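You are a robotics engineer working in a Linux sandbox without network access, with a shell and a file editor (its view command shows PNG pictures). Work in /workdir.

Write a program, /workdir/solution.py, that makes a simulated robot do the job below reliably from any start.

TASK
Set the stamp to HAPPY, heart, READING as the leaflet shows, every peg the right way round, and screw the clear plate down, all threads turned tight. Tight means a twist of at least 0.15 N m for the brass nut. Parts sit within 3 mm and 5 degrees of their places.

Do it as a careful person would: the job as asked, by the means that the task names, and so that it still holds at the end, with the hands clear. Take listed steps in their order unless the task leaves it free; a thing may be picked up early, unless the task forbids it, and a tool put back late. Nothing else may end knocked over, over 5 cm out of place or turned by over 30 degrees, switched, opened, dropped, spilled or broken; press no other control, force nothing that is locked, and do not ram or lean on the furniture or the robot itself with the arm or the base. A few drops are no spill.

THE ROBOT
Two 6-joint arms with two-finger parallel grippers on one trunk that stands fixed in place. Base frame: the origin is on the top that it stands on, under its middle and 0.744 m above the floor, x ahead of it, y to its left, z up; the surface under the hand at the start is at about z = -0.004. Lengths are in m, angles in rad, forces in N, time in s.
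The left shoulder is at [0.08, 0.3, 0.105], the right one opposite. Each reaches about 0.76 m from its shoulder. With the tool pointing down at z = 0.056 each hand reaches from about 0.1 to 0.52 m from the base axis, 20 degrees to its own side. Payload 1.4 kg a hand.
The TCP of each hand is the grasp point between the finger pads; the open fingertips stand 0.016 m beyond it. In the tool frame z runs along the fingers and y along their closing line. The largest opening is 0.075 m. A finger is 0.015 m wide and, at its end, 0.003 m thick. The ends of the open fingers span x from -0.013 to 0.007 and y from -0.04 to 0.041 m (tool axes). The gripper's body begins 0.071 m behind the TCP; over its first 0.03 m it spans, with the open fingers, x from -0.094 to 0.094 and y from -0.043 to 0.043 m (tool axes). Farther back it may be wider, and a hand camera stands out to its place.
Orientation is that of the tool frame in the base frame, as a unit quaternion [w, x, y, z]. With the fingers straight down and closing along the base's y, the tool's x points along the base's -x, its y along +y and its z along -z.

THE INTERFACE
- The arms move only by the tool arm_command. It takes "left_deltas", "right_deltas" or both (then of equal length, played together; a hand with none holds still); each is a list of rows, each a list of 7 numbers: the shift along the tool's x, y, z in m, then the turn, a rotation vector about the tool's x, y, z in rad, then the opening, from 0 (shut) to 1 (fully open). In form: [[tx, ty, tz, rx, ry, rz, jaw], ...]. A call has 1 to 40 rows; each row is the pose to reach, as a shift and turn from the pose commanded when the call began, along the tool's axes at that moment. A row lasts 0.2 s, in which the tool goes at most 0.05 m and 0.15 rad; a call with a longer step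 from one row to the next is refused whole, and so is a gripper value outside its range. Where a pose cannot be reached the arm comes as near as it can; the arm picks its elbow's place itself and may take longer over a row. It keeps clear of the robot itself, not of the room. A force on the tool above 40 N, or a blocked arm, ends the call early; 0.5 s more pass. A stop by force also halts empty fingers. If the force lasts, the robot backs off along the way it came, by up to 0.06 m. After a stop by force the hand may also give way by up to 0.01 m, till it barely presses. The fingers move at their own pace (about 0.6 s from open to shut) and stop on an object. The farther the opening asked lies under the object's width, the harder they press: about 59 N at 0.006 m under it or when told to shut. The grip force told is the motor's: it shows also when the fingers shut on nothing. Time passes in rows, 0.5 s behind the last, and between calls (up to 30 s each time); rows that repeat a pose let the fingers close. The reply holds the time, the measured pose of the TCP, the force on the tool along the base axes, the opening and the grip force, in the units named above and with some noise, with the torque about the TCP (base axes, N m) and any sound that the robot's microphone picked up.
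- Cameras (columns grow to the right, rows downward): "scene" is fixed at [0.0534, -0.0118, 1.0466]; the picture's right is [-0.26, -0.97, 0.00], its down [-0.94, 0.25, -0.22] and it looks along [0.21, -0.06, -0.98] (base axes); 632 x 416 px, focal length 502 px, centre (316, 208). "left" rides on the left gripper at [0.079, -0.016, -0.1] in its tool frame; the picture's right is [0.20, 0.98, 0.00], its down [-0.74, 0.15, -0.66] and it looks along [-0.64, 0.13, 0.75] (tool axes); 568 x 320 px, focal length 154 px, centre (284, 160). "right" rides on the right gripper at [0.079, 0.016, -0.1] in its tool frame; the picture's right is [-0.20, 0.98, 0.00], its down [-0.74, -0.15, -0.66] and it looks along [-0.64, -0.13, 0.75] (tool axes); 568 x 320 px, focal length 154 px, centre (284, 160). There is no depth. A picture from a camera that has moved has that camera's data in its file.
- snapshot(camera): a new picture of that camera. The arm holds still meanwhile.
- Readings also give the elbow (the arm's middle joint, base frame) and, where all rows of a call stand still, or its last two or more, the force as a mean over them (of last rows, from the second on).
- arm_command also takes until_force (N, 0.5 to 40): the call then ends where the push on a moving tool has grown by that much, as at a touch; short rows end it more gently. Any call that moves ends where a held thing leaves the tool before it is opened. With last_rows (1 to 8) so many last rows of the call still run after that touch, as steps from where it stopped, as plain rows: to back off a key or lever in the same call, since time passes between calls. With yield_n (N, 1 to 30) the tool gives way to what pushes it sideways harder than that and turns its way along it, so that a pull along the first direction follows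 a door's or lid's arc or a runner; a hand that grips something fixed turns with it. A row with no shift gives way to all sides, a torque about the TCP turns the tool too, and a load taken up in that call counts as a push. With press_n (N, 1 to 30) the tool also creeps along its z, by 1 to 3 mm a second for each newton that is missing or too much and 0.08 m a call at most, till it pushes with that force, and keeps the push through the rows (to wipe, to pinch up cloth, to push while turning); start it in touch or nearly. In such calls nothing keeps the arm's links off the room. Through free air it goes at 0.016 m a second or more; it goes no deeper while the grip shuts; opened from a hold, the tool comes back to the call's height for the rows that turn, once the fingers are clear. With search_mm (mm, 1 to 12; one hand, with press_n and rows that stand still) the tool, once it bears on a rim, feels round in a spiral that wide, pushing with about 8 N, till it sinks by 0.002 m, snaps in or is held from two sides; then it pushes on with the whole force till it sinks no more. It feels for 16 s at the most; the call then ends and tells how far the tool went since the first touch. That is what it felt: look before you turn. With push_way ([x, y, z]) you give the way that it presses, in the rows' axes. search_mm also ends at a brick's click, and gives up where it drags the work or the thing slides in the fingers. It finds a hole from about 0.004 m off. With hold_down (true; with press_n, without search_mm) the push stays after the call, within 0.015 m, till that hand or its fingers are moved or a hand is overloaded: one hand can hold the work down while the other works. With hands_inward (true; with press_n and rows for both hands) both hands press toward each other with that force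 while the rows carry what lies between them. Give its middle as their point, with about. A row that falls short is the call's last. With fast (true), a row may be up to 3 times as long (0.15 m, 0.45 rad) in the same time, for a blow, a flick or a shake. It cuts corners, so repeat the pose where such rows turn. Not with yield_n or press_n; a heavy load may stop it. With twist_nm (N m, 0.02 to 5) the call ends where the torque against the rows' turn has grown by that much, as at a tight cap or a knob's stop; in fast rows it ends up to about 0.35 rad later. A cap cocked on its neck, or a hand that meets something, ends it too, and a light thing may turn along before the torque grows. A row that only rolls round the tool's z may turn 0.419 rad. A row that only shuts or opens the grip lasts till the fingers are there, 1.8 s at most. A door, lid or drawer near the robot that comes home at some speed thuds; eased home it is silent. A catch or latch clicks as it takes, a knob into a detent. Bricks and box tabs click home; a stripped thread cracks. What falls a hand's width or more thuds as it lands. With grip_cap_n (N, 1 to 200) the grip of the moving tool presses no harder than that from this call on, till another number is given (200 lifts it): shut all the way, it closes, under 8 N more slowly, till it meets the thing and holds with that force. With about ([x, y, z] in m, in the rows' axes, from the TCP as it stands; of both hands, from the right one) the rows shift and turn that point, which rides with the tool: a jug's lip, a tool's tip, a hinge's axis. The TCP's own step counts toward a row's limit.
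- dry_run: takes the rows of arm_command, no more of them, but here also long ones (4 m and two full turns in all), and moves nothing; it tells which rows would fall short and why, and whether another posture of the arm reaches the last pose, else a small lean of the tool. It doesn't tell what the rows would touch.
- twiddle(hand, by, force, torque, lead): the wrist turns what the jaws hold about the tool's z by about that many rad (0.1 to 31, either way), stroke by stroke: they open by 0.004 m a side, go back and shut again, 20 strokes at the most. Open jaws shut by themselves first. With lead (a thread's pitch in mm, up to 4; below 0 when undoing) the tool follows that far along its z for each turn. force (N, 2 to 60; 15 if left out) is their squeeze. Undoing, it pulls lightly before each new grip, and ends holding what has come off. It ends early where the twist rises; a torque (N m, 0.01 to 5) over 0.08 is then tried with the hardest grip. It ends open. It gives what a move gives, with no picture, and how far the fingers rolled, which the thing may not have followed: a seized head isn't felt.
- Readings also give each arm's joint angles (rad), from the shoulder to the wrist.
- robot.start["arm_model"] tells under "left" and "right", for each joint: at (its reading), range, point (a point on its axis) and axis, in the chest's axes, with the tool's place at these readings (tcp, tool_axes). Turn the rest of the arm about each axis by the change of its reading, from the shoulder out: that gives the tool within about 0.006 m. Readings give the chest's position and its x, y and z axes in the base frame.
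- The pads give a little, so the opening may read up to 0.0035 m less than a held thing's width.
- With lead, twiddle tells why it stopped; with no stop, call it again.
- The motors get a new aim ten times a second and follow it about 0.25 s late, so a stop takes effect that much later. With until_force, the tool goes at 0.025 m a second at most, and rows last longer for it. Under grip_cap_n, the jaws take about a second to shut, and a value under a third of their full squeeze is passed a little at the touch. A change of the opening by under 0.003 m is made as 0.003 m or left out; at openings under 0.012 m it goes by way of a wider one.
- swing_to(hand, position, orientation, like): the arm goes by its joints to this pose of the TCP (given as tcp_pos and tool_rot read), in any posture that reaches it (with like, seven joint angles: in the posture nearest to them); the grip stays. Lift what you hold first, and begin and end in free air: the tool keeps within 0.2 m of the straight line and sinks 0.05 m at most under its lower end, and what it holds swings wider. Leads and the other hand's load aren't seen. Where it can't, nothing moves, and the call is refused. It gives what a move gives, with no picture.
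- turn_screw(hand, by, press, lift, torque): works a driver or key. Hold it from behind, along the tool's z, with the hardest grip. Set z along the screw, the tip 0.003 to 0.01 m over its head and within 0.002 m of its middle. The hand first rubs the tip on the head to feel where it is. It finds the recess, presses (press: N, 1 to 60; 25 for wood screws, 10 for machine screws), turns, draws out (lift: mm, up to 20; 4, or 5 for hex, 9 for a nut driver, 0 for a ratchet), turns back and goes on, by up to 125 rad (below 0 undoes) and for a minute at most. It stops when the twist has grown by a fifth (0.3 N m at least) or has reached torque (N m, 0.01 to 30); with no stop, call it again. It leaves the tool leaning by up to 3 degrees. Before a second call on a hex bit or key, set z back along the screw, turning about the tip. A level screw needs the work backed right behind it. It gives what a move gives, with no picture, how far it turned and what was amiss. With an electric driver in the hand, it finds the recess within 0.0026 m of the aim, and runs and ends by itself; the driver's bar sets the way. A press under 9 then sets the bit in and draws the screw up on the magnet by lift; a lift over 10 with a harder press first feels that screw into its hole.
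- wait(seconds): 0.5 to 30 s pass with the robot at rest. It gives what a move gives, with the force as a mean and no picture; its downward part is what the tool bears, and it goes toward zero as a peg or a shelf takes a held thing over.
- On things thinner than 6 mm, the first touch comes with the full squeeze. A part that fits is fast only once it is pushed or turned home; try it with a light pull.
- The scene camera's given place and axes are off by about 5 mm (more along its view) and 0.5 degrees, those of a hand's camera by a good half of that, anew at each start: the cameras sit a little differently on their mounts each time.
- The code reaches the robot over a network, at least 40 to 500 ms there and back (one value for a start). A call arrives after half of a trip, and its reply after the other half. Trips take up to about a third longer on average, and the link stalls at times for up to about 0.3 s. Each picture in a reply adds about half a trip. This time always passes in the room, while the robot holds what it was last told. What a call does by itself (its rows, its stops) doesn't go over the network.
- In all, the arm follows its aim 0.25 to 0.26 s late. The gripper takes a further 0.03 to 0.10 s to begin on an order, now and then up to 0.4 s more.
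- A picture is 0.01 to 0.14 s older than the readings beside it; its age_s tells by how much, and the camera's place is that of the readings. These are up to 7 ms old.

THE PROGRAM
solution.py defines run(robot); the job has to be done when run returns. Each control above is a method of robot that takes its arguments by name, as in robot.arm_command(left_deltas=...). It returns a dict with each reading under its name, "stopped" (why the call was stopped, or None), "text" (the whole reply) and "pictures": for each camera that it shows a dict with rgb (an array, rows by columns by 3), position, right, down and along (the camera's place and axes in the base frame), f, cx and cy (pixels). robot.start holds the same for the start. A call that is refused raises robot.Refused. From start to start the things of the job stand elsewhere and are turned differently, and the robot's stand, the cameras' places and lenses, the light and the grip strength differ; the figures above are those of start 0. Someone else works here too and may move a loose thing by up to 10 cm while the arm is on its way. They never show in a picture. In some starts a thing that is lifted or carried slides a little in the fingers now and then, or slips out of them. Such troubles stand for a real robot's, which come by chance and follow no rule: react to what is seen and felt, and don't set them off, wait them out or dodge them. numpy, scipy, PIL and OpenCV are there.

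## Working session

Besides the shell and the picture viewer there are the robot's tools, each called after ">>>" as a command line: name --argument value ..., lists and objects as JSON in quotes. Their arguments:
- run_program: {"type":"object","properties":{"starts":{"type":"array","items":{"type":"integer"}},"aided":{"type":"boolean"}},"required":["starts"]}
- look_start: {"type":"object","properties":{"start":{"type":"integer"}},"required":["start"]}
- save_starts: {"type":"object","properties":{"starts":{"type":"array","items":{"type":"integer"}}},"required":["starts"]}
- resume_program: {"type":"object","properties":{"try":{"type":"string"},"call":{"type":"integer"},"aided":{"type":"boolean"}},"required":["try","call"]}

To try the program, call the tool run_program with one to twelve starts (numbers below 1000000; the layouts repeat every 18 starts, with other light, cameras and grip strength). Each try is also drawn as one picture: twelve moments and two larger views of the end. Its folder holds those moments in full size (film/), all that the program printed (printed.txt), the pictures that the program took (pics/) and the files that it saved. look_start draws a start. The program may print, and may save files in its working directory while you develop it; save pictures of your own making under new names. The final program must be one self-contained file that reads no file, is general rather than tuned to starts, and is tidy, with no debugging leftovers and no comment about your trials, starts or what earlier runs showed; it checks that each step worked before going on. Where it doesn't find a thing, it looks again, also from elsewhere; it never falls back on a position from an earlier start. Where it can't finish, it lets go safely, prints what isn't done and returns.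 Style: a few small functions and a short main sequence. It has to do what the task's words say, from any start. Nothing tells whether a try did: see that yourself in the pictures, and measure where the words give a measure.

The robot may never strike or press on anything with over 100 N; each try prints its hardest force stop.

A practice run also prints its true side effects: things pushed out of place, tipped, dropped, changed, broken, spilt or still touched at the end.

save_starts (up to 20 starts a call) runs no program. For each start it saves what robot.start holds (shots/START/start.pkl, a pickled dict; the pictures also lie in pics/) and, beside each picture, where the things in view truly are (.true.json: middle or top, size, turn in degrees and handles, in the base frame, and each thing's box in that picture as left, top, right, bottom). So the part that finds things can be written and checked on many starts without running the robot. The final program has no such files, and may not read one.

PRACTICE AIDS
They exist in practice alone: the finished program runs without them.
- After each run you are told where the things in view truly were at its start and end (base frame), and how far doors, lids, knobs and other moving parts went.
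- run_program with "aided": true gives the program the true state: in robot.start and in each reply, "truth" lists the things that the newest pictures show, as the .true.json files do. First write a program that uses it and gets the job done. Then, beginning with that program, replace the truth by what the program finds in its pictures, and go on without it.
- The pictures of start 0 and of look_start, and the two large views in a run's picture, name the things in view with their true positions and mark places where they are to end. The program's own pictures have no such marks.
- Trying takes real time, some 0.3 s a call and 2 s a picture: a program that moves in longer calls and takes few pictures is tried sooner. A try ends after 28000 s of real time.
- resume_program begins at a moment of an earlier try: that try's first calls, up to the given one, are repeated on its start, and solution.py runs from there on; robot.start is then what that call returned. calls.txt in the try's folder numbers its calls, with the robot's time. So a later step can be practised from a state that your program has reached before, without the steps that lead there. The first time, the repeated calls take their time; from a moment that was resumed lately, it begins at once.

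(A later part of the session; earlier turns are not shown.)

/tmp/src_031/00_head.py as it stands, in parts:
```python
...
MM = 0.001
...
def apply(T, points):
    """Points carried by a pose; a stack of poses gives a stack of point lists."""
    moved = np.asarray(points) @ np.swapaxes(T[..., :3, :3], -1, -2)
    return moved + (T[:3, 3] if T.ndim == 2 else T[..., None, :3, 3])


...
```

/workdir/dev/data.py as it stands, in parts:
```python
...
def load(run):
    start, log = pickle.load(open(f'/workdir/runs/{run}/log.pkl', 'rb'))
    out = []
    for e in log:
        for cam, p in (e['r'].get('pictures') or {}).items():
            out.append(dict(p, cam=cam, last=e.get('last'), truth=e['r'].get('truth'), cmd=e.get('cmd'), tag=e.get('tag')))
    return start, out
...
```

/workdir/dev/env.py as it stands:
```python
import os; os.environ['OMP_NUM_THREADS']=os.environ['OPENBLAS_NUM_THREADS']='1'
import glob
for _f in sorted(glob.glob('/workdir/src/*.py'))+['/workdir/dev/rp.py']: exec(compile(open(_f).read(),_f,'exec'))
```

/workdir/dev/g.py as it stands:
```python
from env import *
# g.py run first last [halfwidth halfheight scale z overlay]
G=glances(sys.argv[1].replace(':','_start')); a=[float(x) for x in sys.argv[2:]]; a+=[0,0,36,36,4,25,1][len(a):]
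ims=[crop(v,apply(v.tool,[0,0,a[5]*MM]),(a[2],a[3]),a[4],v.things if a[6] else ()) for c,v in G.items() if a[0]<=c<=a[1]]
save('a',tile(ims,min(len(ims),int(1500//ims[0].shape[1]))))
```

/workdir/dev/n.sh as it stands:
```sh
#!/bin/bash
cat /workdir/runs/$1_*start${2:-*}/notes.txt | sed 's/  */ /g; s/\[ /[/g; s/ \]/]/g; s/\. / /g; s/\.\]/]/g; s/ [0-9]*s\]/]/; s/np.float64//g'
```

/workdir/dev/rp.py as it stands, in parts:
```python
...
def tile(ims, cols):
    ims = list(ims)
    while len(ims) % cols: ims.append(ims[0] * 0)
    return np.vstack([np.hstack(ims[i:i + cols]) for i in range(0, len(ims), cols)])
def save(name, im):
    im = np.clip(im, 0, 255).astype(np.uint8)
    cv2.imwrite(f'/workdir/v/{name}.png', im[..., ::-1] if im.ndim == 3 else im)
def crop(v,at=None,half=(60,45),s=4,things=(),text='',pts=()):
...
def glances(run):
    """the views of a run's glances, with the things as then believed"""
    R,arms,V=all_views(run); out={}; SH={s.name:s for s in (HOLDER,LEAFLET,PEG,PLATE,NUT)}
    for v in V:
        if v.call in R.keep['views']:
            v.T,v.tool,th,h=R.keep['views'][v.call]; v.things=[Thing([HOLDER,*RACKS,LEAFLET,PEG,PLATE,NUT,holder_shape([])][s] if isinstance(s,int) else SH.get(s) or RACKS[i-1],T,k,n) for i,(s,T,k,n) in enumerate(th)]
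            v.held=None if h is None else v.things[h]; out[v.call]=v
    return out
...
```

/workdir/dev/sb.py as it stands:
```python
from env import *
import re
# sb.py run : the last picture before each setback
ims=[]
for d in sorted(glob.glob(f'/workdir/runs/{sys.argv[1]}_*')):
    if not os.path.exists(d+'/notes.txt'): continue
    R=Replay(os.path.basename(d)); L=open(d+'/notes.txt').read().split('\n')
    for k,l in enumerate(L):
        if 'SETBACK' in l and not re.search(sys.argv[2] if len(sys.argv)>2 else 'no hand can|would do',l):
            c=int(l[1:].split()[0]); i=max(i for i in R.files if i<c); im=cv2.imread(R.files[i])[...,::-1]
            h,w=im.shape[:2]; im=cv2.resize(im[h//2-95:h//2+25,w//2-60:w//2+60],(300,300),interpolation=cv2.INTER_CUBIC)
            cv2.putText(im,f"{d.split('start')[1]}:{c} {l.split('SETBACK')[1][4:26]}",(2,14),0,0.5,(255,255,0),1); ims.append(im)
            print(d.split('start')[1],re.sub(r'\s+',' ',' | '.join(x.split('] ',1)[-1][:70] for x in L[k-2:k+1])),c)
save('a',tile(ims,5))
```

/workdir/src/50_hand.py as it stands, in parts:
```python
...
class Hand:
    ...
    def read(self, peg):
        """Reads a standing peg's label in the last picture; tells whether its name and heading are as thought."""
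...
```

```bash
cd /workdir/dev && python3 sb.py 035 'did not go in|refused'; ./n.sh 035 107 | grep -B7 -E 'SETBACK' | cut -c1-130 | tail -40;  ./n.sh 035 102 | grep -E 'PECK heart' | cut -c1-130
```

```text
101 plan N right cost 0.54 1.19 tilt 45.0 True | see N [0.03, 0.08] [10.9 1.1] 0.6 | SETBACK the N is no longer where it was 162
106 miss [ 0.7 0.1 -2. 2.2 3.4 3.4] slop [-0.6 -0.3 -0.7 3.6 2.3 -3 | held 0.12 [ 0.7 -2.5 0.1] [1. 4. 2.] 0.0152 | SETBACK the I slid too far in the fingers 637
107 HOME nut [-0.2 -1.9] 2.8 [-0. -0. -0.5] [-3.3, -2.8, -1.5] | see nut [0.12, 0.15] [3. 5.8] 0.0 | SETBACK the nut is no longer where it was 675
107  held 0.37 [ 0.6 -0. 0.1] [ 0. -3. -2.] 0.0217 | see nut [0.17, 0.19] [ 0.4 -2.7] 5.4 | SETBACK the nut is no longer where it was 811
107  see holder [0.37, 0.33] [ 0.9 -1.1] 0.1 | see holder [0.16, 0.33] [-5.8 1.1] 1.9 | SETBACK the holder is no longer where it was 1017
[670] held 0.66 [-1.8 -0.3 -0] [0 3 -0] 0.0217
[670] PECK nut [-2.4 0.5] 0.1 [0.1 -0.2 -0.4] [-2.0, -1.2, -1.7]
[672] see holder [0.65, 0.61] [-0 -0] 0.0
[672] miss [2 -0.3 2.6 4.2 0.6 -8.8] slop [0.6 -2.1 -1.8 2.7 13.1 -7.1]
[672] held 0.6 [-1.1 -0.3 -0.1] [1 -1 -0] 0.0217
[672] HOME nut [-0.2 -1.9] 2.8 [-0 -0 -0.5] [-3.3, -2.8, -1.5]
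[675] see nut [0.12, 0.15] [3 5.8] 0.0
[675] SETBACK the nut is no longer where it was
--
[804] miss [0.1 -2.9 -1.3 -4.3 -4.3 -1.4] slop [-0.6 -1.1 -0.1 -0.8 -8.8 3.8]
[804] held 0.4 [0.4 -0 -0] [-0 -3 1] 0.0217
[806] miss [1 1.1 1.4 5.2 8.4 4.5] slop [1.4 -1.7 0.4 1.6 4.2 3.2]
[806] held 0.42 [0.6 0 0] [1 -2 0] 0.0217
[808] miss [-0.1 1 0.8 5.7 -0.1 4.6] slop [0.1 -1.5 0.1 3.6 -0.7 4.6]
[808] held 0.37 [0.6 -0 0.1] [0 -3 -2] 0.0217
[811] see nut [0.17, 0.19] [0.4 -2.7] 5.4
[811] SETBACK the nut is no longer where it was
--
[1003] STROKE 1.55 0.07 : -1 -4 1 -2 H -99.8
[1015] see holder [0.5, 0.45] [0.6 0.4] 1.6
[1015] see holder [0.49, 0.44] [0.7 -0.2] 0.6
[1015] see holder [0.48, 0.44] [0.5 -0.3] 0.3
[1015] miss [1 -1.7 -1.9 2 -2.5 -34.6] slop [-0.7 -2.6 -1.7 5.9 -1.9 -28.4]
[1017] see holder [0.37, 0.33] [0.9 -1.1] 0.1
[1017] see holder [0.16, 0.33] [-5.8 1.1] 1.9
[1017] SETBACK the holder is no longer where it was
[288] PECK heart [1.8 -0.2] 6.6 [-0.3 -0.6 -0] [0.3, -1.0, 4.4]
[292] PECK heart [2.2 -1.2] 6.5 [-0.4 -0.8 -0.2] [0.9, -1.1, 1.9]
[296] PECK heart [1.8 -1.6] 6.4 [-0.3 -0.9 -0.3] [0.0, 0.4, 3.0]
[300] PECK heart [1.6 -1.2] 6.6 [-0.3 -0.8 -0] [0.1, 1.5, 1.2]
[304] PECK heart [3.5 -1] 6.5 [-0.4 -1 0] [-1.0, 0.2, 2.0]
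[308] PECK heart [1.8 -1.3] 6.3 [-0.2 -1.1 0.1] [-0.2, 0.2, 3.8]
[312] PECK heart [2.2 -0.4] 6.6 [-0.4 -0.7 0] [-0.2, -0.1, 2.7]
[316] PECK heart [1.7 -0.9] 6.4 [-0.1 -0.7 -0.3] [0.5, 1.0, 3.2]
[320] PECK heart [3.1 -1.1] 6.4 [-0.2 -0.9 0.1] [0.7, 0.2, 4.1]
[324] PECK heart [2.9 -0.6] 6.5 [-0.3 -0.9 0] [0.5, -0.2, 2.6]
[328] PECK heart [1.8 -1] 6.5 [-0.2 -0.7 -0.1] [-0.2, 0.6, 2.5]
[332] PECK heart [2.6 -0.1] 6.6 [-0.3 -1 0.2] [-0.7, -0.4, 1.6]
[449] PECK heart [2.7 -0.9] 5.5 [-0.1 -0.6 -0.2] [0.4, 0.1, 3.4]
[453] PECK heart [1.7 -0.2] 5.7 [-0.1 -0.6 0.1] [-1.3, 0.9, 1.0]
[457] PECK heart [2.2 -1.8] 5.5 [-0.7 -0.8 -0.1] [-1.6, -0.1, 1.9]
[461] PECK heart [2.7 -1.5] 5.4 [-0.3 -0.8 0] [0.5, 1.0, 2.1]
[465] PECK heart [1.6 -0.1] 2.4 [-0.2 -0.4 -0] [-0.1, 0.5, 0.0]
```

View /workdir/v/a.png

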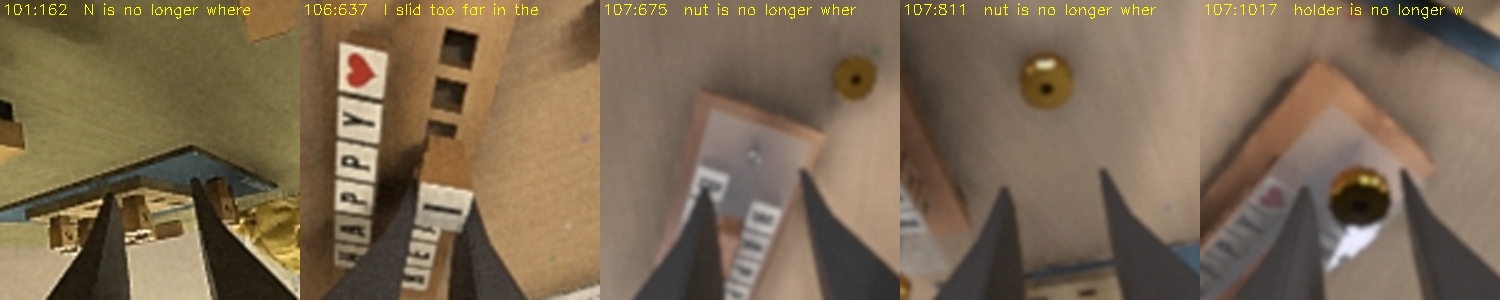

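```bash
cd /workdir/dev && ./n.sh 035 107 | awk -F'[][]' '$2>=640 && $2<=676' | cut -c1-130; python3 g.py '035*107' 652 676 46 46 4 15 1
```

```text
[641] see holder [0.6, 0.56] [0.3 -0.1] 0.3
[641] miss [0.7 0.2 0.1 2.4 5.2 10.2] slop [-2.4 0.1 0 1.4 2.4 24.2]
[641] held 0.39 [-0 -0.7 0] [-1 -0 -4] 0.0125
[641] HOME plate [-0.5 0] 0.1 [-0.4 0.2 0.3] [0.3, 0.4, -0.1]
[644] see plate [0.47, 0.43] [0.4 -0] 0.7
[644] see plate [0.47, 0.43] [0.1 -0] 0.0
[644] miss [0.4 1.4 2.8 -3.4 -4.1 12.2] slop [-3.2 0.9 -0.7 -1.6 -4.2 26.7]
[644] MARK plate
[644] plan nut right cost 0.19 0.54 tilt 12.0 True
[650] see nut [0.8, 0.76] [-0.1 0.1] 0.0
[650] miss [0.1 0.1 -1.6 1.8 3 -2.4] slop [1 -0.2 -0.3 1.4 -3.6 -1]
[652] see nut [0.71, 0.67] [-0.1 -0.1] 0.0
[652] miss [-0.7 0.2 1.7 -0.4 3.6 0.5] slop [0.6 0.2 0.3 1.1 2.6 -0.5]
[653] grip 0.0217 0.02240875110464472 52.4
[658] see holder [0.58, 0.54] [-0.2 -0.1] 0.4
[658] miss [-3.7 -2.8 -10.4 -12.5 13.9 2.6] slop [-2.9 -1.2 -2.1 2.6 3.3 7.4]
[658] held 0.5 [-0.2 -0.1 0] [1 0 -1] 0.0217
[660] see holder [0.63, 0.59] [-0.1 -0.1] 0.0
[660] miss [2.5 0.9 7.3 11.7 1.8 0.9] slop [-0.4 -2.6 -1.3 6 10.8 5.6]
[660] held 0.55 [0.1 -0.4 -0] [1 -0 -2] 0.0217
[662] see holder [0.65, 0.61] [-0.1 -0.1] 0.1
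[662] miss [0.8 -0.7 5.3 5.7 2.9 1.7] slop [-0.1 -2.1 -1.3 3.3 12.6 5.4]
[662] held 0.53 [0.3 -0.5 -0.1] [0 -1 -1] 0.0217
[662] PECK nut [-0.4 -0.4] 5.5 [0 -0.3 0.2] [-2.0, -2.3, -1.1]
[664] see holder [0.64, 0.6] [-0.2 -0] 0.1
[664] miss [-0.1 -1.3 -1.1 0.7 4.9 -3.2] slop [-0.8 -2.7 -1.7 4.5 9.2 2.3]
[664] held 0.53 [0.1 -0.1 -0.1] [0 1 0] 0.0217
[666] see holder [0.64, 0.6] [-0.1 -0.1] 0.1
[666] miss [0.6 0.2 4.9 2.6 4.1 -6.3] slop [-0 -1.1 -0.9 0.5 14 -0.8]
[666] held 0.53 [0.1 -0 0] [-0 -1 -0] 0.0217
[666] PECK nut [0.3 -0.7] 4.8 [0.2 -0.1 -0.3] [-2.8, -3.1, -2.0]
[668] see holder [0.62, 0.58] [-0.1 -0.1] 0.2
[668] miss [0.5 -0.6 1.6 2.6 -1.6 -6.4] slop [-0.3 -2.2 -2.2 3 10.6 -2.8]
[668] held 0.58 [0.2 0 -0] [0 -1 -1] 0.0217
[670] see holder [0.63, 0.6] [-0.1 -0.1] 0.1
[670] miss [0.2 -0.6 0.5 -0.2 2.6 -8] slop [0.1 -2.2 -1.5 3.7 10.5 -7.9]
[670] held 0.66 [-1.8 -0.3 -0] [0 3 -0] 0.0217
[670] PECK nut [-2.4 0.5] 0.1 [0.1 -0.2 -0.4] [-2.0, -1.2, -1.7]
[672] see holder [0.65, 0.61] [-0 -0] 0.0
[672] miss [2 -0.3 2.6 4.2 0.6 -8.8] slop [0.6 -2.1 -1.8 2.7 13.1 -7.1]
[672] held 0.6 [-1.1 -0.3 -0.1] [1 -1 -0] 0.0217
[672] HOME nut [-0.2 -1.9] 2.8 [-0 -0 -0.5] [-3.3, -2.8, -1.5]
[675] see nut [0.12, 0.15] [3 5.8] 0.0
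[675] SETBACK the nut is no longer where it was
```

View /workdir/v/a.png

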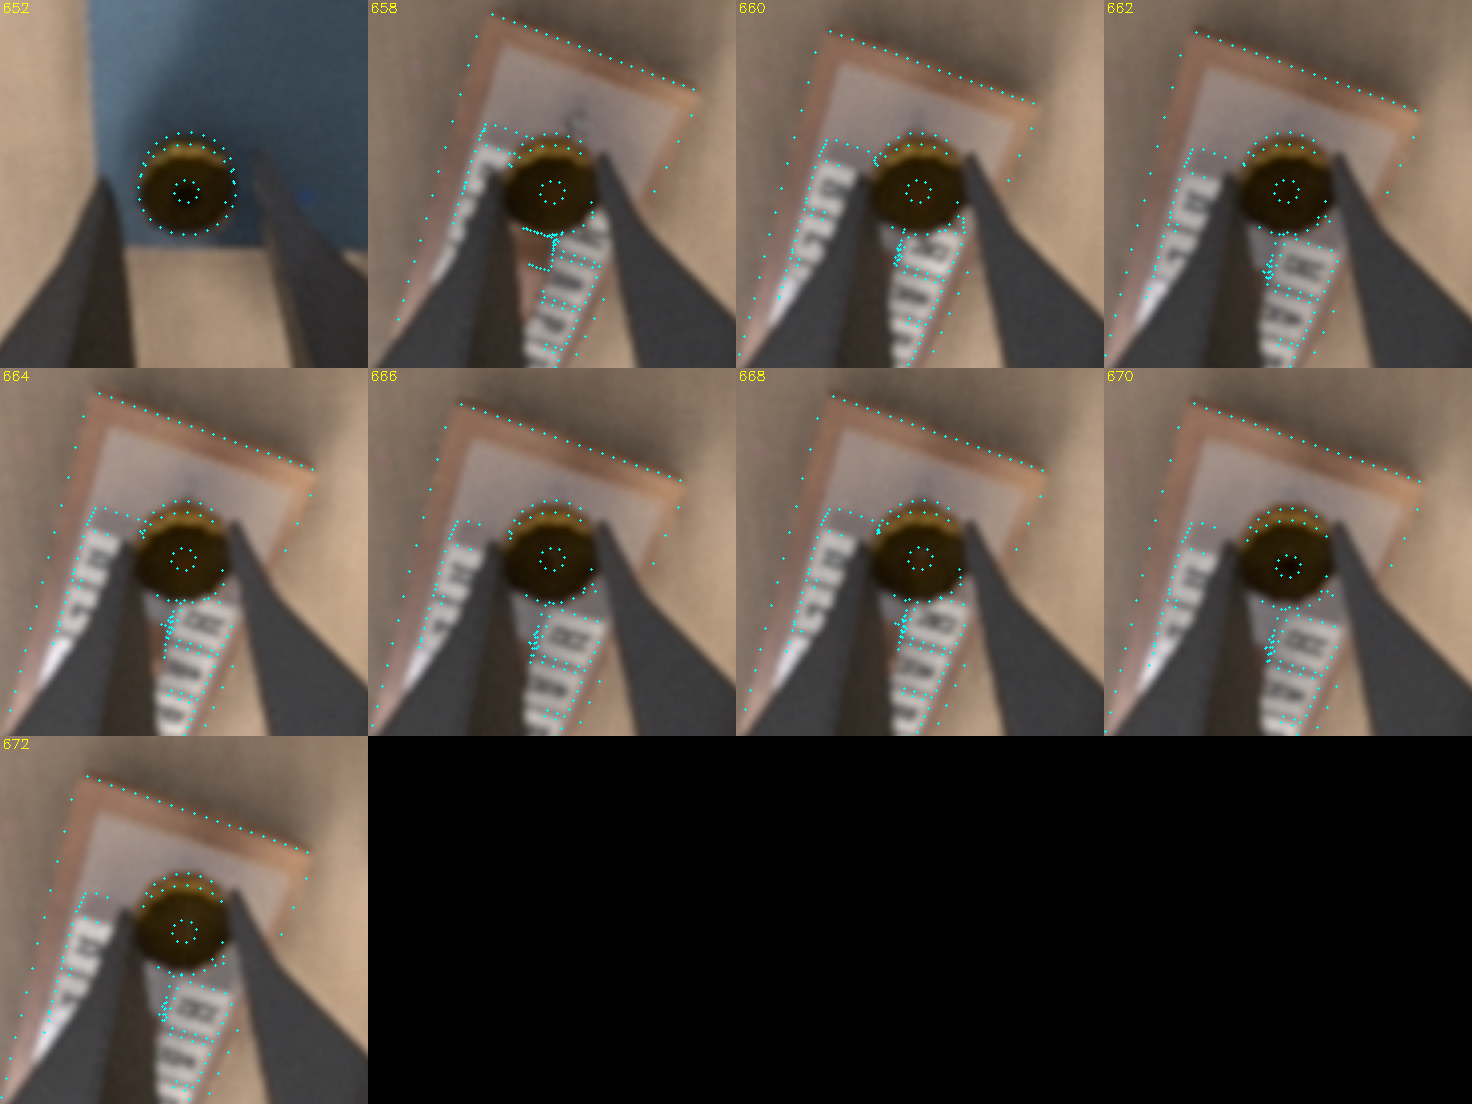

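```bash
cd /workdir/dev && cat > q5.py <<'E'
from env import *
import re
for d in sorted(sum((glob.glob(f'/workdir/runs/{a}_*') for a in sys.argv[1:]),[])):
    keep=pickle.load(open(d+'/log.pkl','rb'))[2]; V=keep.get('views',{}); L=open(d+'/notes.txt').read().split('\n'); out=''; last=0; hs=[]
    for l in L:
        m=re.match(r'\[(\d+) \d+s\] +(PECK|HOME|plan|see) nut(.*)',l)
        if 'nut height' in l and len(hs)<2: hs.append(l.split()[-2])
        if not m: continue
        if m.group(2)=='plan': out+=' | '; continue
        c=int(m.group(1))
        if m.group(2)=='see':
            if last and c<last+4: out+=' see'+m.group(3)[2:6]; last=0
            continue
        T,tool,things,held=V[c]; last=c
        if held is None: continue
        H,size=things[0][1],things[0][2]; N=things[held][1]; loc=(inv(H)@N)[:3,3]
        out+=' '+'H'*(m.group(2)=='HOME')+'%.1f'%(loc[2]*1000-48*size)
    if out: print(d[-11:],round(size,2),out,hs)
E
python3 q5.py 030 031 034 035
```

```text
030_start54 1.01  |  3.0 |  |  |  |  |  |  |  |  |  |  |  |  |  |  |  4.1 ['0.65', '0.67']
030_start56 0.93  |  1.8 |  |  4.1 ['0.57', '0.59']
030_start57 0.92  |  1.8 |  1.6 ['0.66', '0.67']
030_start58 0.91  |  0.5 |  9.3 4.0 ['0.68', '0.7']
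030_start61 0.94  |  3.9 |  |  |  13.6 9.0 8.9 1.4 ['0.62', '0.65']
030_start67 0.95  |  8.7 8.4 8.7 8.4 8.4 8.3 8.0 4.5 |  3.6 ['0.63', '0.67']
030_start68 1.05  |  4.8 |  5.5 ['0.63', '0.6']
030_start69 0.99  |  |  4.3 |  2.0 ['0.58', '0.59']
030_start71 0.91  |  7.5 6.9 2.6 ['0.67', '0.67']
031_start73 0.95  |  |  0.5 |  |  |  7.8 7.6 7.8 8.0 7.9 7.1 7.3 7.5 7.2 7.2 0.7 ['-0.6', '-0.6']
031_start77 0.92  |  8.0 7.8 7.8 7.8 7.8 1.2 |  []
031_start78 0.99  |  1.6 |  |  5.7 5.7 5.8 5.6 5.6 5.5 6.0 5.3 5.3 6.0 5.8 0.9 ['0.8', '1.8']
031_start79 0.94  |  8.4 14.7 12.4 14.2 13.2 12.8 13.2 3.5 |  |  1.6 |  -0.4 ['0.9', '0.5']
031_start80 0.98  |  |  |  1.8 |  9.2 8.8 8.8 0.8 ['-0.4', '-0.3']
031_start81 0.9  |  2.1 |  7.4 7.2 6.8 6.6 6.3 0.8 ['0.7', '1.3']
031_start82 1.03  |  7.8 7.8 7.8 7.2 6.6 2.1 |  1.3 ['0.3', '0.9']
031_start83 0.95  |  1.6 |  -0.1 ['2.4', '0.7']
031_start86 1.05  |  9.9 9.6 2.2 |  3.0 ['-1.5', '-0.5']
034_start77 0.92  |  |  |  1.6 H0.2 see0.73 ['-0.1', '2.2']
35_start101 0.95  |  1.3 H1.2 see0.58 |  4.5 0.7 H0.8 see0.64 ['1.8', '0.2']
35_start102 0.91  |  4.9 5.2 5.0 4.4 5.8 4.6 4.2 4.5 5.2 5.3 4.1 6.4 |  0.5 H0.4 see0.69 |  8.8 8.6 8.5 1.7 H0.7 see0.67 ['1.4', '0.9']
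35_start105 0.99  |  0.3 H-0.3 see0.66 |  0.2 H0.3 see0.75 ['-0.2', '1.2']
35_start106 0.91  |  10.1 1.5 H1.6 see0.67 |  |  |  []
35_start107 0.91  |  6.2 5.5 0.8 H4.8 see0.12 |  1.8 H2.1 see0.7, |  |  8.3 2.0 H1.8 see0.69 ['2.6', '2.6']
035_start90 1.01  |  7.9 7.8 7.9 0.5 H0.7 see0.65 |  2.1 H2.1 see0.58 ['2.3', '1.8']
035_start92 0.93  |  1.7 H1.7 see0.71 |  2.1 H1.7 see0.79 ['1.5', '1.3']
035_start94 0.91  |  2.5 H3.7 see0.7, |  8.0 8.1 7.9 1.6 H2.2 see0.74 ['0.7', '0.6']
035_start97 0.94  |  0.4 H1.4 see0.65 |  0.6 H1.4 see0.74 ['2.0', '0.8']
035_start99 0.9  |  8.4 8.8 9.0 8.2 8.6 7.9 8.7 8.6 8.6 1.4 H1.8 see0.71 |  6.6 6.6 6.1 6.5 0.2 H0.2 see0.69 ['1.0', '1.2']
```

```bash
cd /workdir/dev && ./n.sh 035 107 | awk -F'[][]' '($2>=780 && $2<=811) || ($2>=985 && $2<=1017)' | cut -c1-130; ./n.sh 035 106 | awk -F'[][]' '($2>=622 && $2<=637)' | grep -E 'held|plan'| cut -c1-130;  cat > q6.py <<'E'
from env import *
ims=[]
for a in sys.argv[1:]:
    run,cs=a.split(':'); G=glances(run)
    for c in cs.split(','):
        v=G[min(G,key=lambda k:abs(k-int(c)))]; ims.append(crop(v,apply(v.tool,[0,0,25*MM]),(62,55),3,v.things))
save('a',tile(ims,4))
E
python3 q6.py '035*107:804,808,811,1015,1017' '035*106:635,637' '035*102:286,288,292,302,465'
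```

```text
[780] see holder [0.63, 0.59] [0.6 -0.2] 0.1
[780] miss [-0.1 -0.9 0.1 -0.9 1.4 3.5] slop [0.3 -0.3 1.6 2.3 -4.7 4.2]
[780] held 0.61 [-0.6 0.2 0] [-0 3 1] 0.022
[780] HOME nut [-1.1 -0.2] 0.1 [-0.1 0.1 0.4] [-1.1, 0.7, -1.4]
[783] see nut [0.7, 0.66] [-0.6 -0.1] 0.0
[783] miss [2.8 -1.9 1.7 -0.7 0.4 1.8] slop [1.5 0.1 1 4.2 1.3 5.6]
[783] plan nut right cost 0.6 2.34 tilt -55.0 False
[790] see nut [0.43, 0.4] [0.1 -0.1] 0.0
[790] miss [-0.9 -0.2 -3.4 -2 12.9 1.7] slop [0.4 0.6 -0.5 -3.9 5.4 -1.4]
[792] see nut [0.55, 0.58] [0.3 2.7] 2.2
[792] see nut [0.59, 0.56] [0.2 0] 0.0
[792] miss [-0 -0.2 0.9 1.3 -6.1 -7.5] slop [0.3 -0.8 0.1 -0.8 3.8 -8.4]
[794] see nut [0.55, 0.48] [-0.1 0] 0.1
[794] miss [1.2 -1.6 1.3 6.9 -15.6 4] slop [-0.3 -1.7 -1.7 9.7 -4.6 8]
[796] see nut [0.57, 0.54] [0.1 -0.1] 0.0
[796] miss [-0.7 0.6 -2 -13.4 2.6 -4] slop [-0.5 1.7 -2.1 -8.3 -0.6 -2]
[798] see nut [0.59, 0.55] [0.3 0.2] 0.0
[798] miss [-0 1.6 4.8 -11.8 2.9 -6.9] slop [0.2 2.1 0.1 -15.9 6.8 -8.5]
[799] grip 0.0217 0.022408751126799662 51.7
[804] miss [0.1 -2.9 -1.3 -4.3 -4.3 -1.4] slop [-0.6 -1.1 -0.1 -0.8 -8.8 3.8]
[804] held 0.4 [0.4 -0 -0] [-0 -3 1] 0.0217
[806] miss [1 1.1 1.4 5.2 8.4 4.5] slop [1.4 -1.7 0.4 1.6 4.2 3.2]
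[806] held 0.42 [0.6 0 0] [1 -2 0] 0.0217
[808] miss [-0.1 1 0.8 5.7 -0.1 4.6] slop [0.1 -1.5 0.1 3.6 -0.7 4.6]
[808] held 0.37 [0.6 -0 0.1] [0 -3 -2] 0.0217
[811] see nut [0.17, 0.19] [0.4 -2.7] 5.4
[811] SETBACK the nut is no longer where it was
[985] see holder [0.61, 0.57] [0 -0.3] 0.3
[985] miss [0.2 -0.1 1.1 -7.4 3.2 -5.5] slop [2.8 -1.5 0.2 3.4 0.4 11.2]
[985] nut height 0.66 3.5 -88.5
[986] grip 0.0217 0.022408751133596874 51.5
[991] STROKE 1.03 0.07 : 1 -1 -1 1 H -99.8
[997] see holder [0.6, 0.56] [0 -0.1] 0.0
[997] miss [-0.8 0.2 -0.7 -1.1 6.5 -1.6] slop [3.6 -2 -0.1 3.9 4.1 8.8]
[997] nut height 0.65 3.1 -88.5
[998] grip 0.022 0.022408751133596874 51.7
[1003] STROKE 1.55 0.07 : -1 -4 1 -2 H -99.8
[1015] see holder [0.5, 0.45] [0.6 0.4] 1.6
[1015] see holder [0.49, 0.44] [0.7 -0.2] 0.6
[1015] see holder [0.48, 0.44] [0.5 -0.3] 0.3
[1015] miss [1 -1.7 -1.9 2 -2.5 -34.6] slop [-0.7 -2.6 -1.7 5.9 -1.9 -28.4]
[1017] see holder [0.37, 0.33] [0.9 -1.1] 0.1
[1017] see holder [0.16, 0.33] [-5.8 1.1] 1.9
[1017] SETBACK the holder is no longer where it was
[623] plan I left cost 0.01 0.31 tilt 0.0 True
[637] held 0.12 [0.7 -2.5 0.1] [1 4 2] 0.0152
```

View /workdir/v/a.png

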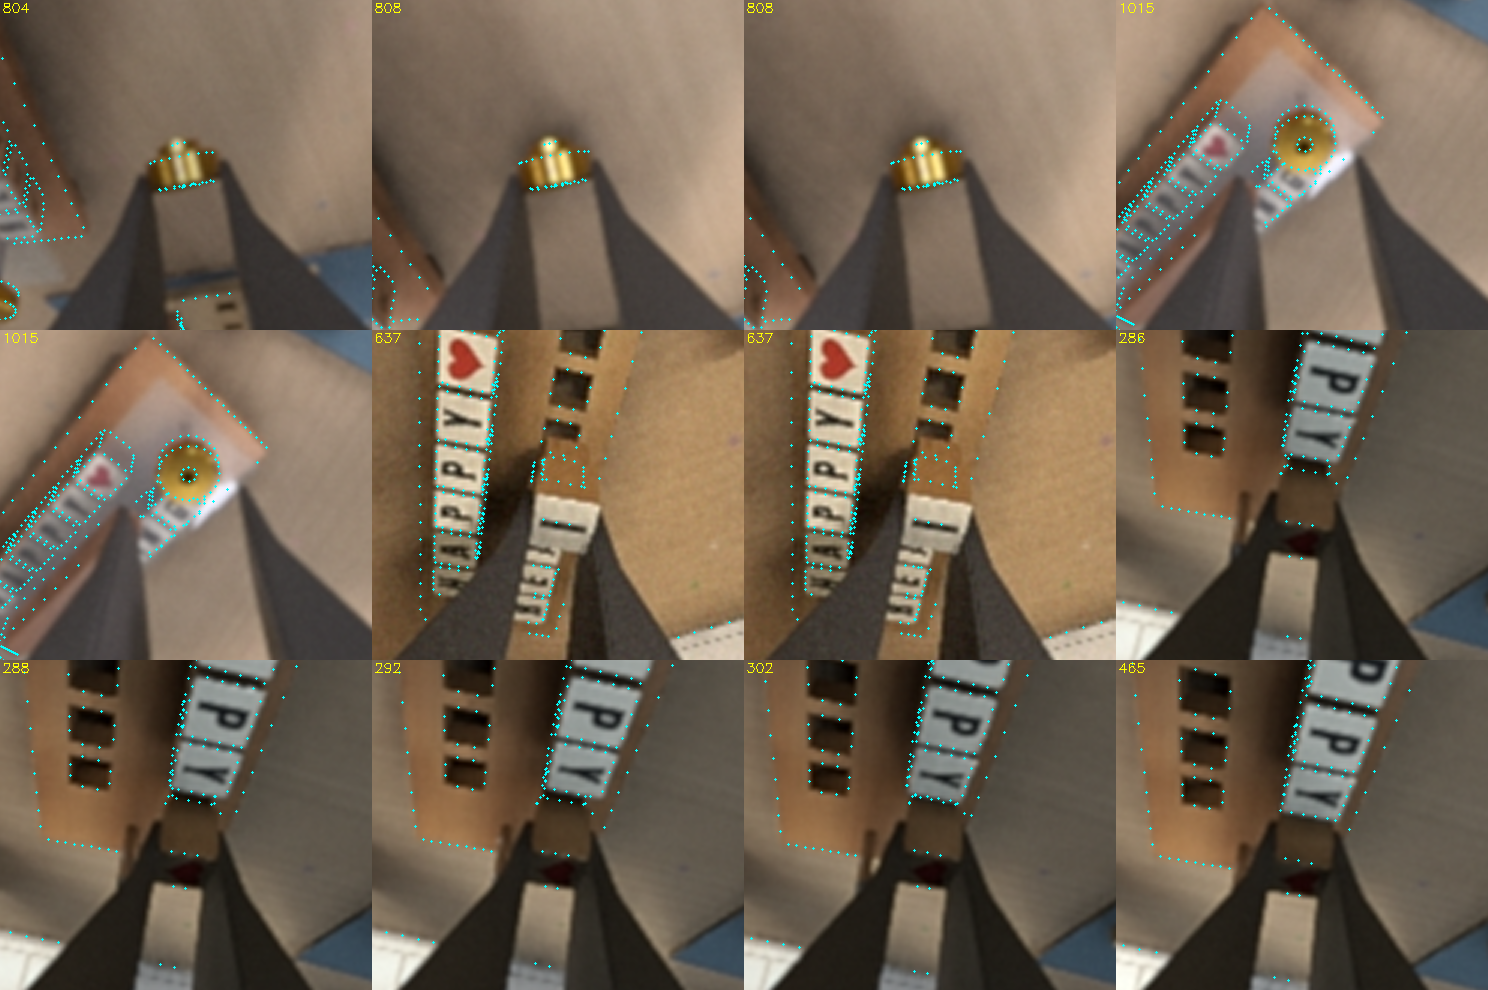

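```bash
cd /workdir && cat src/20_view.py src/30_fit.py; sed -n 1,200p src/35_search.py | grep -n -A32 -E '^def (likeness|agreement|search|refine)' | cut -d- -f2- | head -90
```

```text
# ---------------------------------------------------------------- pictures

class View:
    """A picture from a hand's camera, placed by the arm's calibration."""

    def __init__(self, arm, picture):
        self.arm, self.motors, self.way, self.opening = arm, arm.motors, arm.way, arm.width
        self.rgb = picture["rgb"]
        self.size = np.array(self.rgb.shape[1::-1])
        self.K = np.array([[picture["f"], 0, picture["cx"] - 0.5], [0, picture["f"], picture["cy"] - 0.5], [0, 0, 1]])
        self.slop, self.give = np.zeros(6), np.repeat([0.3 * MM, 0.001], 3)
        self.place()

    def place(self):
        """Finds the camera's pose, and how it changes with each of the arm's errors."""
        errors = self.arm.errors + 1e-5 * np.eye(31, 30, -1).reshape(-1, 5, 6)
        tools = self.arm.tool_at(self.motors + errors[:, 3] * self.way, errors)
        cameras = tools @ self.arm.mount @ pose(errors[:, 4, :3], errors[:, 4, 3:])
        self.slopes = np.c_[cameras[1:, :3, 3] - cameras[0, :3, 3], turn_of(cameras[1:] @ inv(cameras[0]))].T / 1e-5
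        self.T = nudged(cameras[0], self.slop)
        self.tool = self.T @ inv(cameras[0]) @ tools[0]
        self.__dict__.pop("clear", None)

    def project(self, points):
        spots = apply(inv(self.T), points) @ self.K.T
        return spots[..., :2] / np.maximum(spots[..., 2:], 1e-3)

    def hit(self, pixels, level):
        """Where the rays through these pixels meet a level."""
        rays = np.c_[pixels, np.ones(len(pixels))] @ (self.T[:3, :3] @ inv(self.K)).T
        return self.T[:3, 3] + rays * (level - self.T[2, 3]) / np.minimum(rays[:, 2:], -0.05)

    def plane(self, T, unit):
        """The map from a plane, counted in this unit, into the picture."""
        return (self.K @ (inv(self.T) @ T)[:3])[:, [0, 1, 3]] * [unit, unit, 1]

    def from_above(self, image, corner, cell, count):
        return sample(image, mapped(self.plane(corner, cell), np.mgrid[:count, :count].T))

    def soft(self):
        return cv2.GaussianBlur(np.float32(self.rgb), (0, 0), 0.55)

    @property
    @lru_cache(12)
    def white(self):
        return self.soft() @ np.float32([0.1, 0.4, 0.5])

    @cached_property
    def grain(self):
        xx, _, yy = slopes_of(self.soft())
        return np.percentile((xx + yy)[self.clear], 35)

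    @property
    @lru_cache(12)
    def field(self):
        return edge_field(self.soft(), self.grain)

    @cached_property
    def labels(self):
        return upright_labels(self)

    @cached_property
    def clear(self):
        """The pixels that the hand itself doesn't cover."""
        clear = np.pad(np.ones(self.size[::-1] - 4, np.uint8), 2)
        for part in hand_parts(self.opening)[:-1]:
            cv2.fillConvexPoly(clear, cv2.convexHull(np.int32(self.project(apply(self.tool, part)).round())), 0)
        return cv2.erode(clear, np.ones((3, 3))) > 0

    def sees(self, points, things):
        """Which points are in the picture, hidden neither by the hand nor by these things."""
        into, half = blocks_of(things)
        start, half = apply(into, points), half[:, None] - 0.4 * MM
        ray = apply(into, self.T[None, :3, 3]) - start + 1e-12
        enter, leave = np.sort([(-half - start) / ray, (half - start) / ray], 0)
        hidden = (np.maximum(enter.max(-1), 0) < leave.min(-1))[sum((thing.shape.opaque for thing in things), [])].any(0)
        return ~hidden & (sample(np.uint8(self.clear), self.project(points)[None])[0] > 0)


def sample(image, pixels, how=cv2.INTER_LINEAR):
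    return cv2.remap(image, np.float32(np.clip(pixels, -9, 9999)), None, how, borderMode=cv2.BORDER_REPLICATE)


def nudged(T, step, axes=np.eye(3)):
    """A pose shifted, and turned about its own origin, along the given axes."""
    return pose(T[:3, 3] + step[..., :3] @ axes.T, step[..., 3:6] @ axes.T) @ pose(-T[:3, 3]) @ T


# ---------------------------------------------------------------- fitting shapes to pictures

def label_sight(peg, fit):
    """The corners of a read label, as points of the peg tied to pixels."""
    points = np.c_[SQUARE * HEAD, [0] * 4]
    turns = [np.roll(mapped(fit.H, SQUARE), k, 0) for k in range(4)]
    pixels = min(turns, key=lambda corners: norm(corners - fit.view.project(peg.place(points))))
    return fit.view, peg, np.repeat(points, 2, 0), np.repeat(pixels, 2, 0), np.tile(np.eye(2), (4, 1)) / 0.35


def edge_sight(view, thing, others, reach):
    """Points on a thing's edges, each tied to the picture's nearest edge within so many pixels."""
    edges = thing.edges[view.sees(thing.place(thing.edges[:, :3]), [thing, *others])]
    if not len(edges):
        return None
    pixels = view.project(thing.place(edges[:, :3]))
    along = view.project(thing.place(edges[:, :3] + 1e-4 * edges[:, 3:])) - pixels
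    along /= norm(along, axis=1, keepdims=True) + 1e-12
    across, steps, soft = along[:, ::-1] * [1, -1], np.arange(-reach - 1.5, reach + 1.6, 0.5), view.soft()
    comb = pixels[:, None] + steps[:, None] * across[:, None]
    profile = sum(sample(soft, comb + k * along[:, None], cv2.INTER_CUBIC) for k in (-1, 0, 1)) / 3
    rise = norm(profile[:, 2:] - profile[:, :-2], axis=2)
    crest = (rise[:, 1:-1] >= rise[:, 2:]) & (rise[:, 1:-1] > rise[:, :-2])
    best = np.argmax(crest * np.sqrt(rise[:, 1:-1]) * np.exp(-0.5 * (steps[2:-2] / reach) ** 2), 1)
    before, top, after = (rise[np.arange(len(edges)), best + k] for k in range(3))
    offset = steps[best + 2] + 0.25 * np.clip((before - after) / np.minimum(before - 2 * top + after, -1e-6), -1, 1)
    trust = crest.any(1) * top ** 2 / (top ** 2 + 100) / 0.4
    return view, thing, edges[:, :3], pixels + offset[:, None] * across, across * trust[:, None]


def misses(view, thing, points, pixels, across):
    return ((view.project(thing.place(points)) - pixels) * across).sum(1)


def sight_slopes(view, thing, points, pixels, across):
    """How a sight's misses change with the thing's pose and size, the camera's pose and the arm's errors."""
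    X = thing.place(points)
    seen = apply(inv(view.T), X)
    pull = np.c_[across, -(across * seen[:, :2]).sum(1) / seen[:, 2]] * view.K[0, 0] / seen[:, 2:] @ view.T[:3, :3].T
    arm, axes = X - thing.T[:3, 3], thing.prior.axes
    camera = -np.c_[pull, np.cross(X - view.T[:3, 3], pull)]
    return {Thing: np.c_[pull @ axes, np.cross(arm, pull) @ axes, (arm * pull).sum(1)], View: camera, Arm: camera @ view.slopes}


def strain(node):
    """How far an unknown stands from what is expected of it, and how far it may."""
    if isinstance(node, Arm):
        return (node.errors - USUAL_ERRORS).ravel(), ERROR_SPREAD.ravel()
    if isinstance(node, View):
        return node.slop, node.give
    prior = node.prior
    shift, turn = node.T[:3, 3] - prior.T[:3, 3], turn_of(node.T @ inv(prior.T))
    return np.r_[shift @ prior.axes, turn @ prior.axes, np.log(node.size / prior.size)], prior.give


def adjust(sights, tolerances=(2, 1.5, 1.5), free=(Thing,)):
    """Corrects the things, the views or the arms, as told by free, until they agree with the sights."""
    sights = list(filter(None, sights))
    involved = [[node for node in (thing, view, view.arm) if isinstance(node, free)] for view, thing, *_ in sights]
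    nodes = list(dict.fromkeys(node for group in involved for node in group))
    counts = [len(strain(node)[0]) for node in nodes]
    slots = dict(zip(nodes, np.split(np.arange(sum(counts)), np.cumsum(counts, dtype=int))))
    for tolerance in tolerances if sights else ():
        off, give = (np.concatenate(part) for part in zip(*map(strain, nodes)))
        A, b = np.diag(give ** -2), off / give ** 2
        for sight, group in zip(sights, involved):
            miss, slopes = misses(*sight), sight_slopes(*sight)
            J = np.hstack([slopes[type(node)] for node in group])
            weighted, slot = J.T / (1 + (miss / tolerance) ** 2), np.concatenate([slots[node] for node in group])
            A[np.ix_(slot, slot)] += weighted @ J
            b[slot] += weighted @ miss
        steps = -solve(A, b)
        for node in sorted(nodes, key=lambda node: not isinstance(node, Arm)):
            step = steps[slots[node]]
            if isinstance(node, Arm):
                node.errors += step.reshape(5, 6)
            elif isinstance(node, View):
                node.slop += step
                node.place()
            else:
                node.T, node.size = nudged(node.T, step, node.prior.axes), node.size * np.exp(step[6])


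def label_pose(fit, level=LABEL_LEVEL):
    corners = fit.view.hit(mapped(fit.H, SQUARE), level)
    return pose(corners.mean(0), [0, 0, np.angle((corners[:, :2] @ [1, 1j]) @ (SQUARE @ [1, -1j]))])


def pegs_from(fits, spread):
    """Gathers label readings into pegs; the readings of one peg vote on its name and heading."""
    pegs, sights = [], []
    spots = np.reshape([label_pose(fit)[:3, 3] for fit in fits], (-1, 3))
    names, votes = np.array([fit.name for fit in fits]), np.array([min(fit.area, 300) / fit.miss ** 2 for fit in fits])
    facing = np.exp([1j * heading(label_pose(fit)) * (1 + (fit.name in SAME_UPSIDE_DOWN)) for fit in fits])
    apart = norm(spots - spots[:, None], axis=2)
    alike = (apart < spread) & (names == names[:, None]) & (abs(facing - facing[:, None]) < 0.8)
    while votes.any():
        best = np.argmax((alike @ votes + 0.01 * votes) * (votes > 0))
        group = np.flatnonzero(alike[best] & (votes > 0))
        votes[alike[best] | (apart[best] < 13 * MM)] = 0
        if len(group) > 1:
            pegs.append(Thing(PEG, label_pose(fits[best]), name=fits[best].name))
            sights += [label_sight(pegs[-1], fits[i]) for i in group]
    return pegs, sights


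83:def agreement(thing, views, others, poses=None, blur=0):
    """How well the pictures' edges follow a thing's visible edges (up to 1), for each of some poses."""
    poses = thing.T[None] if poses is None else poses
    total, count = np.zeros(len(poses)), 0.1 * len(views) * len(thing.edges) + 1
    for view in views:
        edges = thing.edges[view.sees(thing.place(thing.edges[:, :3]), [thing, *others])]
        if len(edges):
            pixels, ahead = (view.project(apply(poses, thing.size * edges[:, :3] + k * edges[:, 3:])) for k in (0, 1e-4))
            field = cv2.GaussianBlur(view.field, (0, 0), blur) if blur > 0.5 else view.field
            total += (sample(field, pixels) * doubled(ahead - pixels)).sum((1, 2))
            count += len(edges)
    return total / count


def brassiness(nut, views):
    """How much a nut looks like yellow metal round a dark hole, from 0 to 1; on its rim, it shows no hole."""
    core = nut.place(circle(-4.5, 8, 12)[0][:, :3])
    _, green, blue = np.vstack([sample(view.rgb, view.project(core)[None])[0] for view in views] + [[0, 0, 0]]).T + 1
    contrasts = []
    for (z, ring, facing), view in product([(0, 7.5, 1), (-14, 5.5, -1)], views):
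        points = nut.place(np.vstack([[0, 0, (z - facing / 2) * MM], circle(z, ring, 8)[0][:, :3]]))
        ray = view.T[:3, 3] - points[0]
        if facing * ray @ nut.T[:3, 2] > 0.45 * norm(ray):
            hole, *metal = sample(view.rgb, view.project(points)[None])[0].sum(1) + 1
            contrasts.append(1 - hole / min(metal))
    return np.clip(np.array([0.75 - np.median(blue / green), nut.on_rim or np.median(contrasts or 0)]) / 0.3, 0, 1).prod()


111:def likeness(peg, before):
    """A measure of how much a peg's label, in another view and for each of some poses, looks as it does in this one."""
    spots = grid(*[np.linspace(-0.41, 0.41, 18) * HEAD * peg.size] * 2, 0)
    shading = np.linalg.qr(np.c_[spots + [0, 0, 1], spots[:, :2] ** 2])[0]

    def pattern(view, poses):
        shades = np.log(sample(view.white, view.project(apply(poses, spots)), cv2.INTER_CUBIC).clip(0) + 20)
        shades -= shades @ shading @ shading.T
        return shades / (norm(shades, axis=1, keepdims=True) + 1e-6)

    known = pattern(before, peg.T[None])[0]
    return lambda view, poses, _: pattern(view, poses) @ known


125:def search(thing, rate, rounds=8):
    """Rates many poses round the expected one, in ever narrower spreads; keeps the best and gives its rating."""
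    prior = thing.prior
    steps = DICE.normal(size=(600, 6)) * prior.give[:6] * (np.arange(600) > 0)[:, None]
    for left_to_go in range(rounds - 1, -1, -1):
        score = rate(nudged(prior.T, steps, prior.axes), 1.5 * left_to_go / rounds)
        score -= 0.003 * ((steps / prior.give[:6]) ** 2).sum(1)
        best = steps[np.argsort(-score)[:25]]
        thing.T = nudged(prior.T, best[0], prior.axes)
        steps = np.vstack([best, DICE.choice(best, 175) + 0.5 * best.std(0) * DICE.normal(size=(175, 6))])
    return score.max()


138:def refine(thing, views, others, reaches=(2, 1.5, 1.5), sights=()):
    """Fits a thing to the edges near it and tells how well it then agrees with them."""
    for reach in reaches:
        adjust([*sights, *(edge_sight(view, thing, others, reach) for view in views)])
    return agreement(thing, views, others)[0]
```

```bash
cd /workdir/dev && ./n.sh 035 102 | awk -F'[][]' '($2>=268 && $2<=312)' | grep -vE 'see holder' | cut -c1-110; ./n.sh 035 106 | awk -F'[][]' '($2>=622 && $2<=637)' | cut -c1-130
```

```text
[269] miss [-0.9 -0.1 -0.3 -1.4 3.1 -1] slop [-0.4 0.7 0.4 -6.2 1.5 -1.7]
[269] held 0.83 [-0.1 0.2 0] [1 2 -2] 0.0155
[269] HOME Y [-0.9 -0.1] -0.3 [-0.1 0.1 0.1] [0.6, -0.5, 0.2]
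[272] see Y [0.73] [0.1 0.5] 0.2
[272] miss [-1.1 -0 0.2 -2.2 3.7 -3] slop [-0.6 1.5 1.3 -8.6 -0.2 -4]
[272] read Y [3.2 -0 1 -0] Y 3.2
[272] plan heart left cost 0.12 0.62 tilt -15.0 True
[276] see heart [0.69, 0.66] [-0 0.1] 0.5
[276] miss [-0.8 1 -2.3 6.8 1.5 -2.4] slop [-1.6 -1.8 -0.4 0.1 -1.5 -4.3]
[278] see heart [0.69, 0.65] [0 -0] 0.5
[278] miss [0.9 -1.2 1.7 -2.9 -2.3 0.6] slop [-0.8 -1 0.6 1.2 -2.9 -0.7]
[279] grip 0.0155 0.016325941352044803 59.1
[284] miss [-1.5 -0 0.2 -4.4 3.7 -2.7] slop [0.1 1.4 0.7 -3.6 -0.8 1.9]
[284] held 0.68 [1.1 0.2 0] [-0 2 0] 0.0155
[286] miss [0.6 0.6 0.6 1.7 -1.4 2.6] slop [0.3 1 0.5 -2.5 -1.2 3.7]
[286] held 0.69 [1.1 0.1 0] [-0 3 -1] 0.0155
[288] miss [1.4 -0.5 6.6 -6.1 -10.4 0.8] slop [-0 0.8 1.2 -3.6 -1.8 1.3]
[288] held 0.67 [1.2 0.2 0] [0 3 0] 0.0155
[288] PECK heart [1.8 -0.2] 6.6 [-0.3 -0.6 -0] [0.3, -1.0, 4.4]
[290] miss [-0.6 0.6 -0.9 4.3 1.4 -0.8] slop [-0.2 0.2 0.5 -1.6 -0.8 -0.1]
[290] held 0.64 [1.3 0.2 0] [0 1 -1] 0.0155
[292] miss [1.3 -1.2 6.5 -8.2 -14.4 -3.5] slop [-0.7 0.5 1.3 -3.7 -0.7 -3.7]
[292] held 0.68 [1.1 0.1 0] [0 2 -0] 0.0155
[292] PECK heart [2.2 -1.2] 6.5 [-0.4 -0.8 -0.2] [0.9, -1.1, 1.9]
[294] miss [-0.6 -0.2 -0.5 3.5 3.5 -0.2] slop [-0.8 -0.5 0.7 -2.7 1.1 -2.4]
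[294] held 0.7 [1.1 0.3 -0] [-0 3 0] 0.0155
[296] miss [1.2 -1.4 6.2 -5.4 -15.7 -3.2] slop [-1.2 -0.9 0.6 -1.1 -2.2 -2.9]
[296] held 0.68 [1.1 0.2 0] [0 4 -0] 0.0155
[296] PECK heart [1.8 -1.6] 6.4 [-0.3 -0.9 -0.3] [0.0, 0.4, 3.0]
[298] miss [-0.3 -1.3 0.1 -1 -2.2 -1.8] slop [-0.5 -0.2 0.6 -3 0.1 0.3]
[298] held 0.67 [1.1 0.1 -0] [-1 4 -0] 0.0155
[300] miss [0.9 -1.3 6.6 -6.9 -11.5 -0.2] slop [-0.3 0.3 1.1 -3.9 -0.9 0.1]
[300] held 0.68 [1.1 0.1 -0] [-0 2 0] 0.0155
[300] PECK heart [1.6 -1.2] 6.6 [-0.3 -0.8 -0] [0.1, 1.5, 1.2]
[302] miss [-0.5 1.4 -0.4 4.1 3.9 2.7] slop [-0.7 -0.5 0.9 -3.4 0 1.1]
[302] held 0.65 [1.3 0.1 -0] [-1 2 -0] 0.0155
[304] miss [2.4 -1.2 6.5 -8.5 -18.4 0.1] slop [-1.1 -0.7 0.9 -1.8 -2.1 -1.8]
[304] held 0.67 [1.1 0.1 0.1] [-0 4 -0] 0.0155
[304] PECK heart [3.5 -1] 6.5 [-0.4 -1 0] [-1.0, 0.2, 2.0]
[306] miss [1 -1.5 -0 -1.3 -4 1.4] slop [-0.5 -1 0 -1 -0.8 1.3]
[306] held 0.69 [1.1 0.1 0] [0 4 -0] 0.0155
[308] miss [1.3 -1.4 6.3 -7 -15.3 1.3] slop [-0.4 -1 0.3 0.6 -3.8 4.2]
[308] held 0.68 [1.3 0.1 0] [-1 1 0] 0.0155
[308] PECK heart [1.8 -1.3] 6.3 [-0.2 -1.1 0.1] [-0.2, 0.2, 3.8]
[310] miss [-0.8 -0.5 0.4 -1.6 1.8 0.8] slop [-0.5 -1.2 1 -2.6 -0.9 -0]
[310] held 0.68 [1.3 0 0.1] [-0 3 1] 0.0155
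[312] miss [1.8 -0.7 6.5 -8 -13 -0.5] slop [-0.3 -0.5 0.9 0.1 -2 0.2]
[312] held 0.72 [1.4 0.1 -0] [-1 4 1] 0.0155
[312] PECK heart [2.2 -0.4] 6.6 [-0.4 -0.7 0] [-0.2, -0.1, 2.7]
[623] see D [0.61] [-0.1 -0] 0.0
[623] miss [0.3 -0.4 -0.4 -1.3 -0.5 2.1] slop [-0.3 0.4 -0.3 0.2 -3 2]
[623] read D [2.8 -0 2.7 -0] D 2.8
[623] plan I left cost 0.01 0.31 tilt 0.0 True
[627] see I [0.43, 0.4] [-0 -0.2] 0.0
[627] miss [-0.5 -0.2 0.1 -0.5 2.8 -4] slop [-0.1 0.7 -0 0.9 1.1 1.2]
[629] see I [0.44, 0.45] [0.8 7.3] 0.2
[629] see I [0.49, 0.45] [-0 -0.1] 0.0
[629] miss [-0.5 0.4 -0.5 0.5 1.6 5.7] slop [0.1 0.5 0 1.5 0.2 3.7]
[631] see I [0.42, 0.45] [0.2 2.3] 0.8
[631] miss [-0.5 -0.3 -0.5 2.6 1.6 2.3] slop [-0.1 0.3 -0.1 3.7 0.2 1.6]
[632] grip 0.0152 0.01641673330200047 53.4
[637] see holder [0.72, 0.68] [0.1 0] 0.0
[637] miss [0.7 0.1 -2 2.2 3.4 3.4] slop [-0.6 -0.3 -0.7 3.6 2.3 -3.4]
[637] held 0.12 [0.7 -2.5 0.1] [1 4 2] 0.0152
[637] SETBACK the I slid too far in the fingers
```

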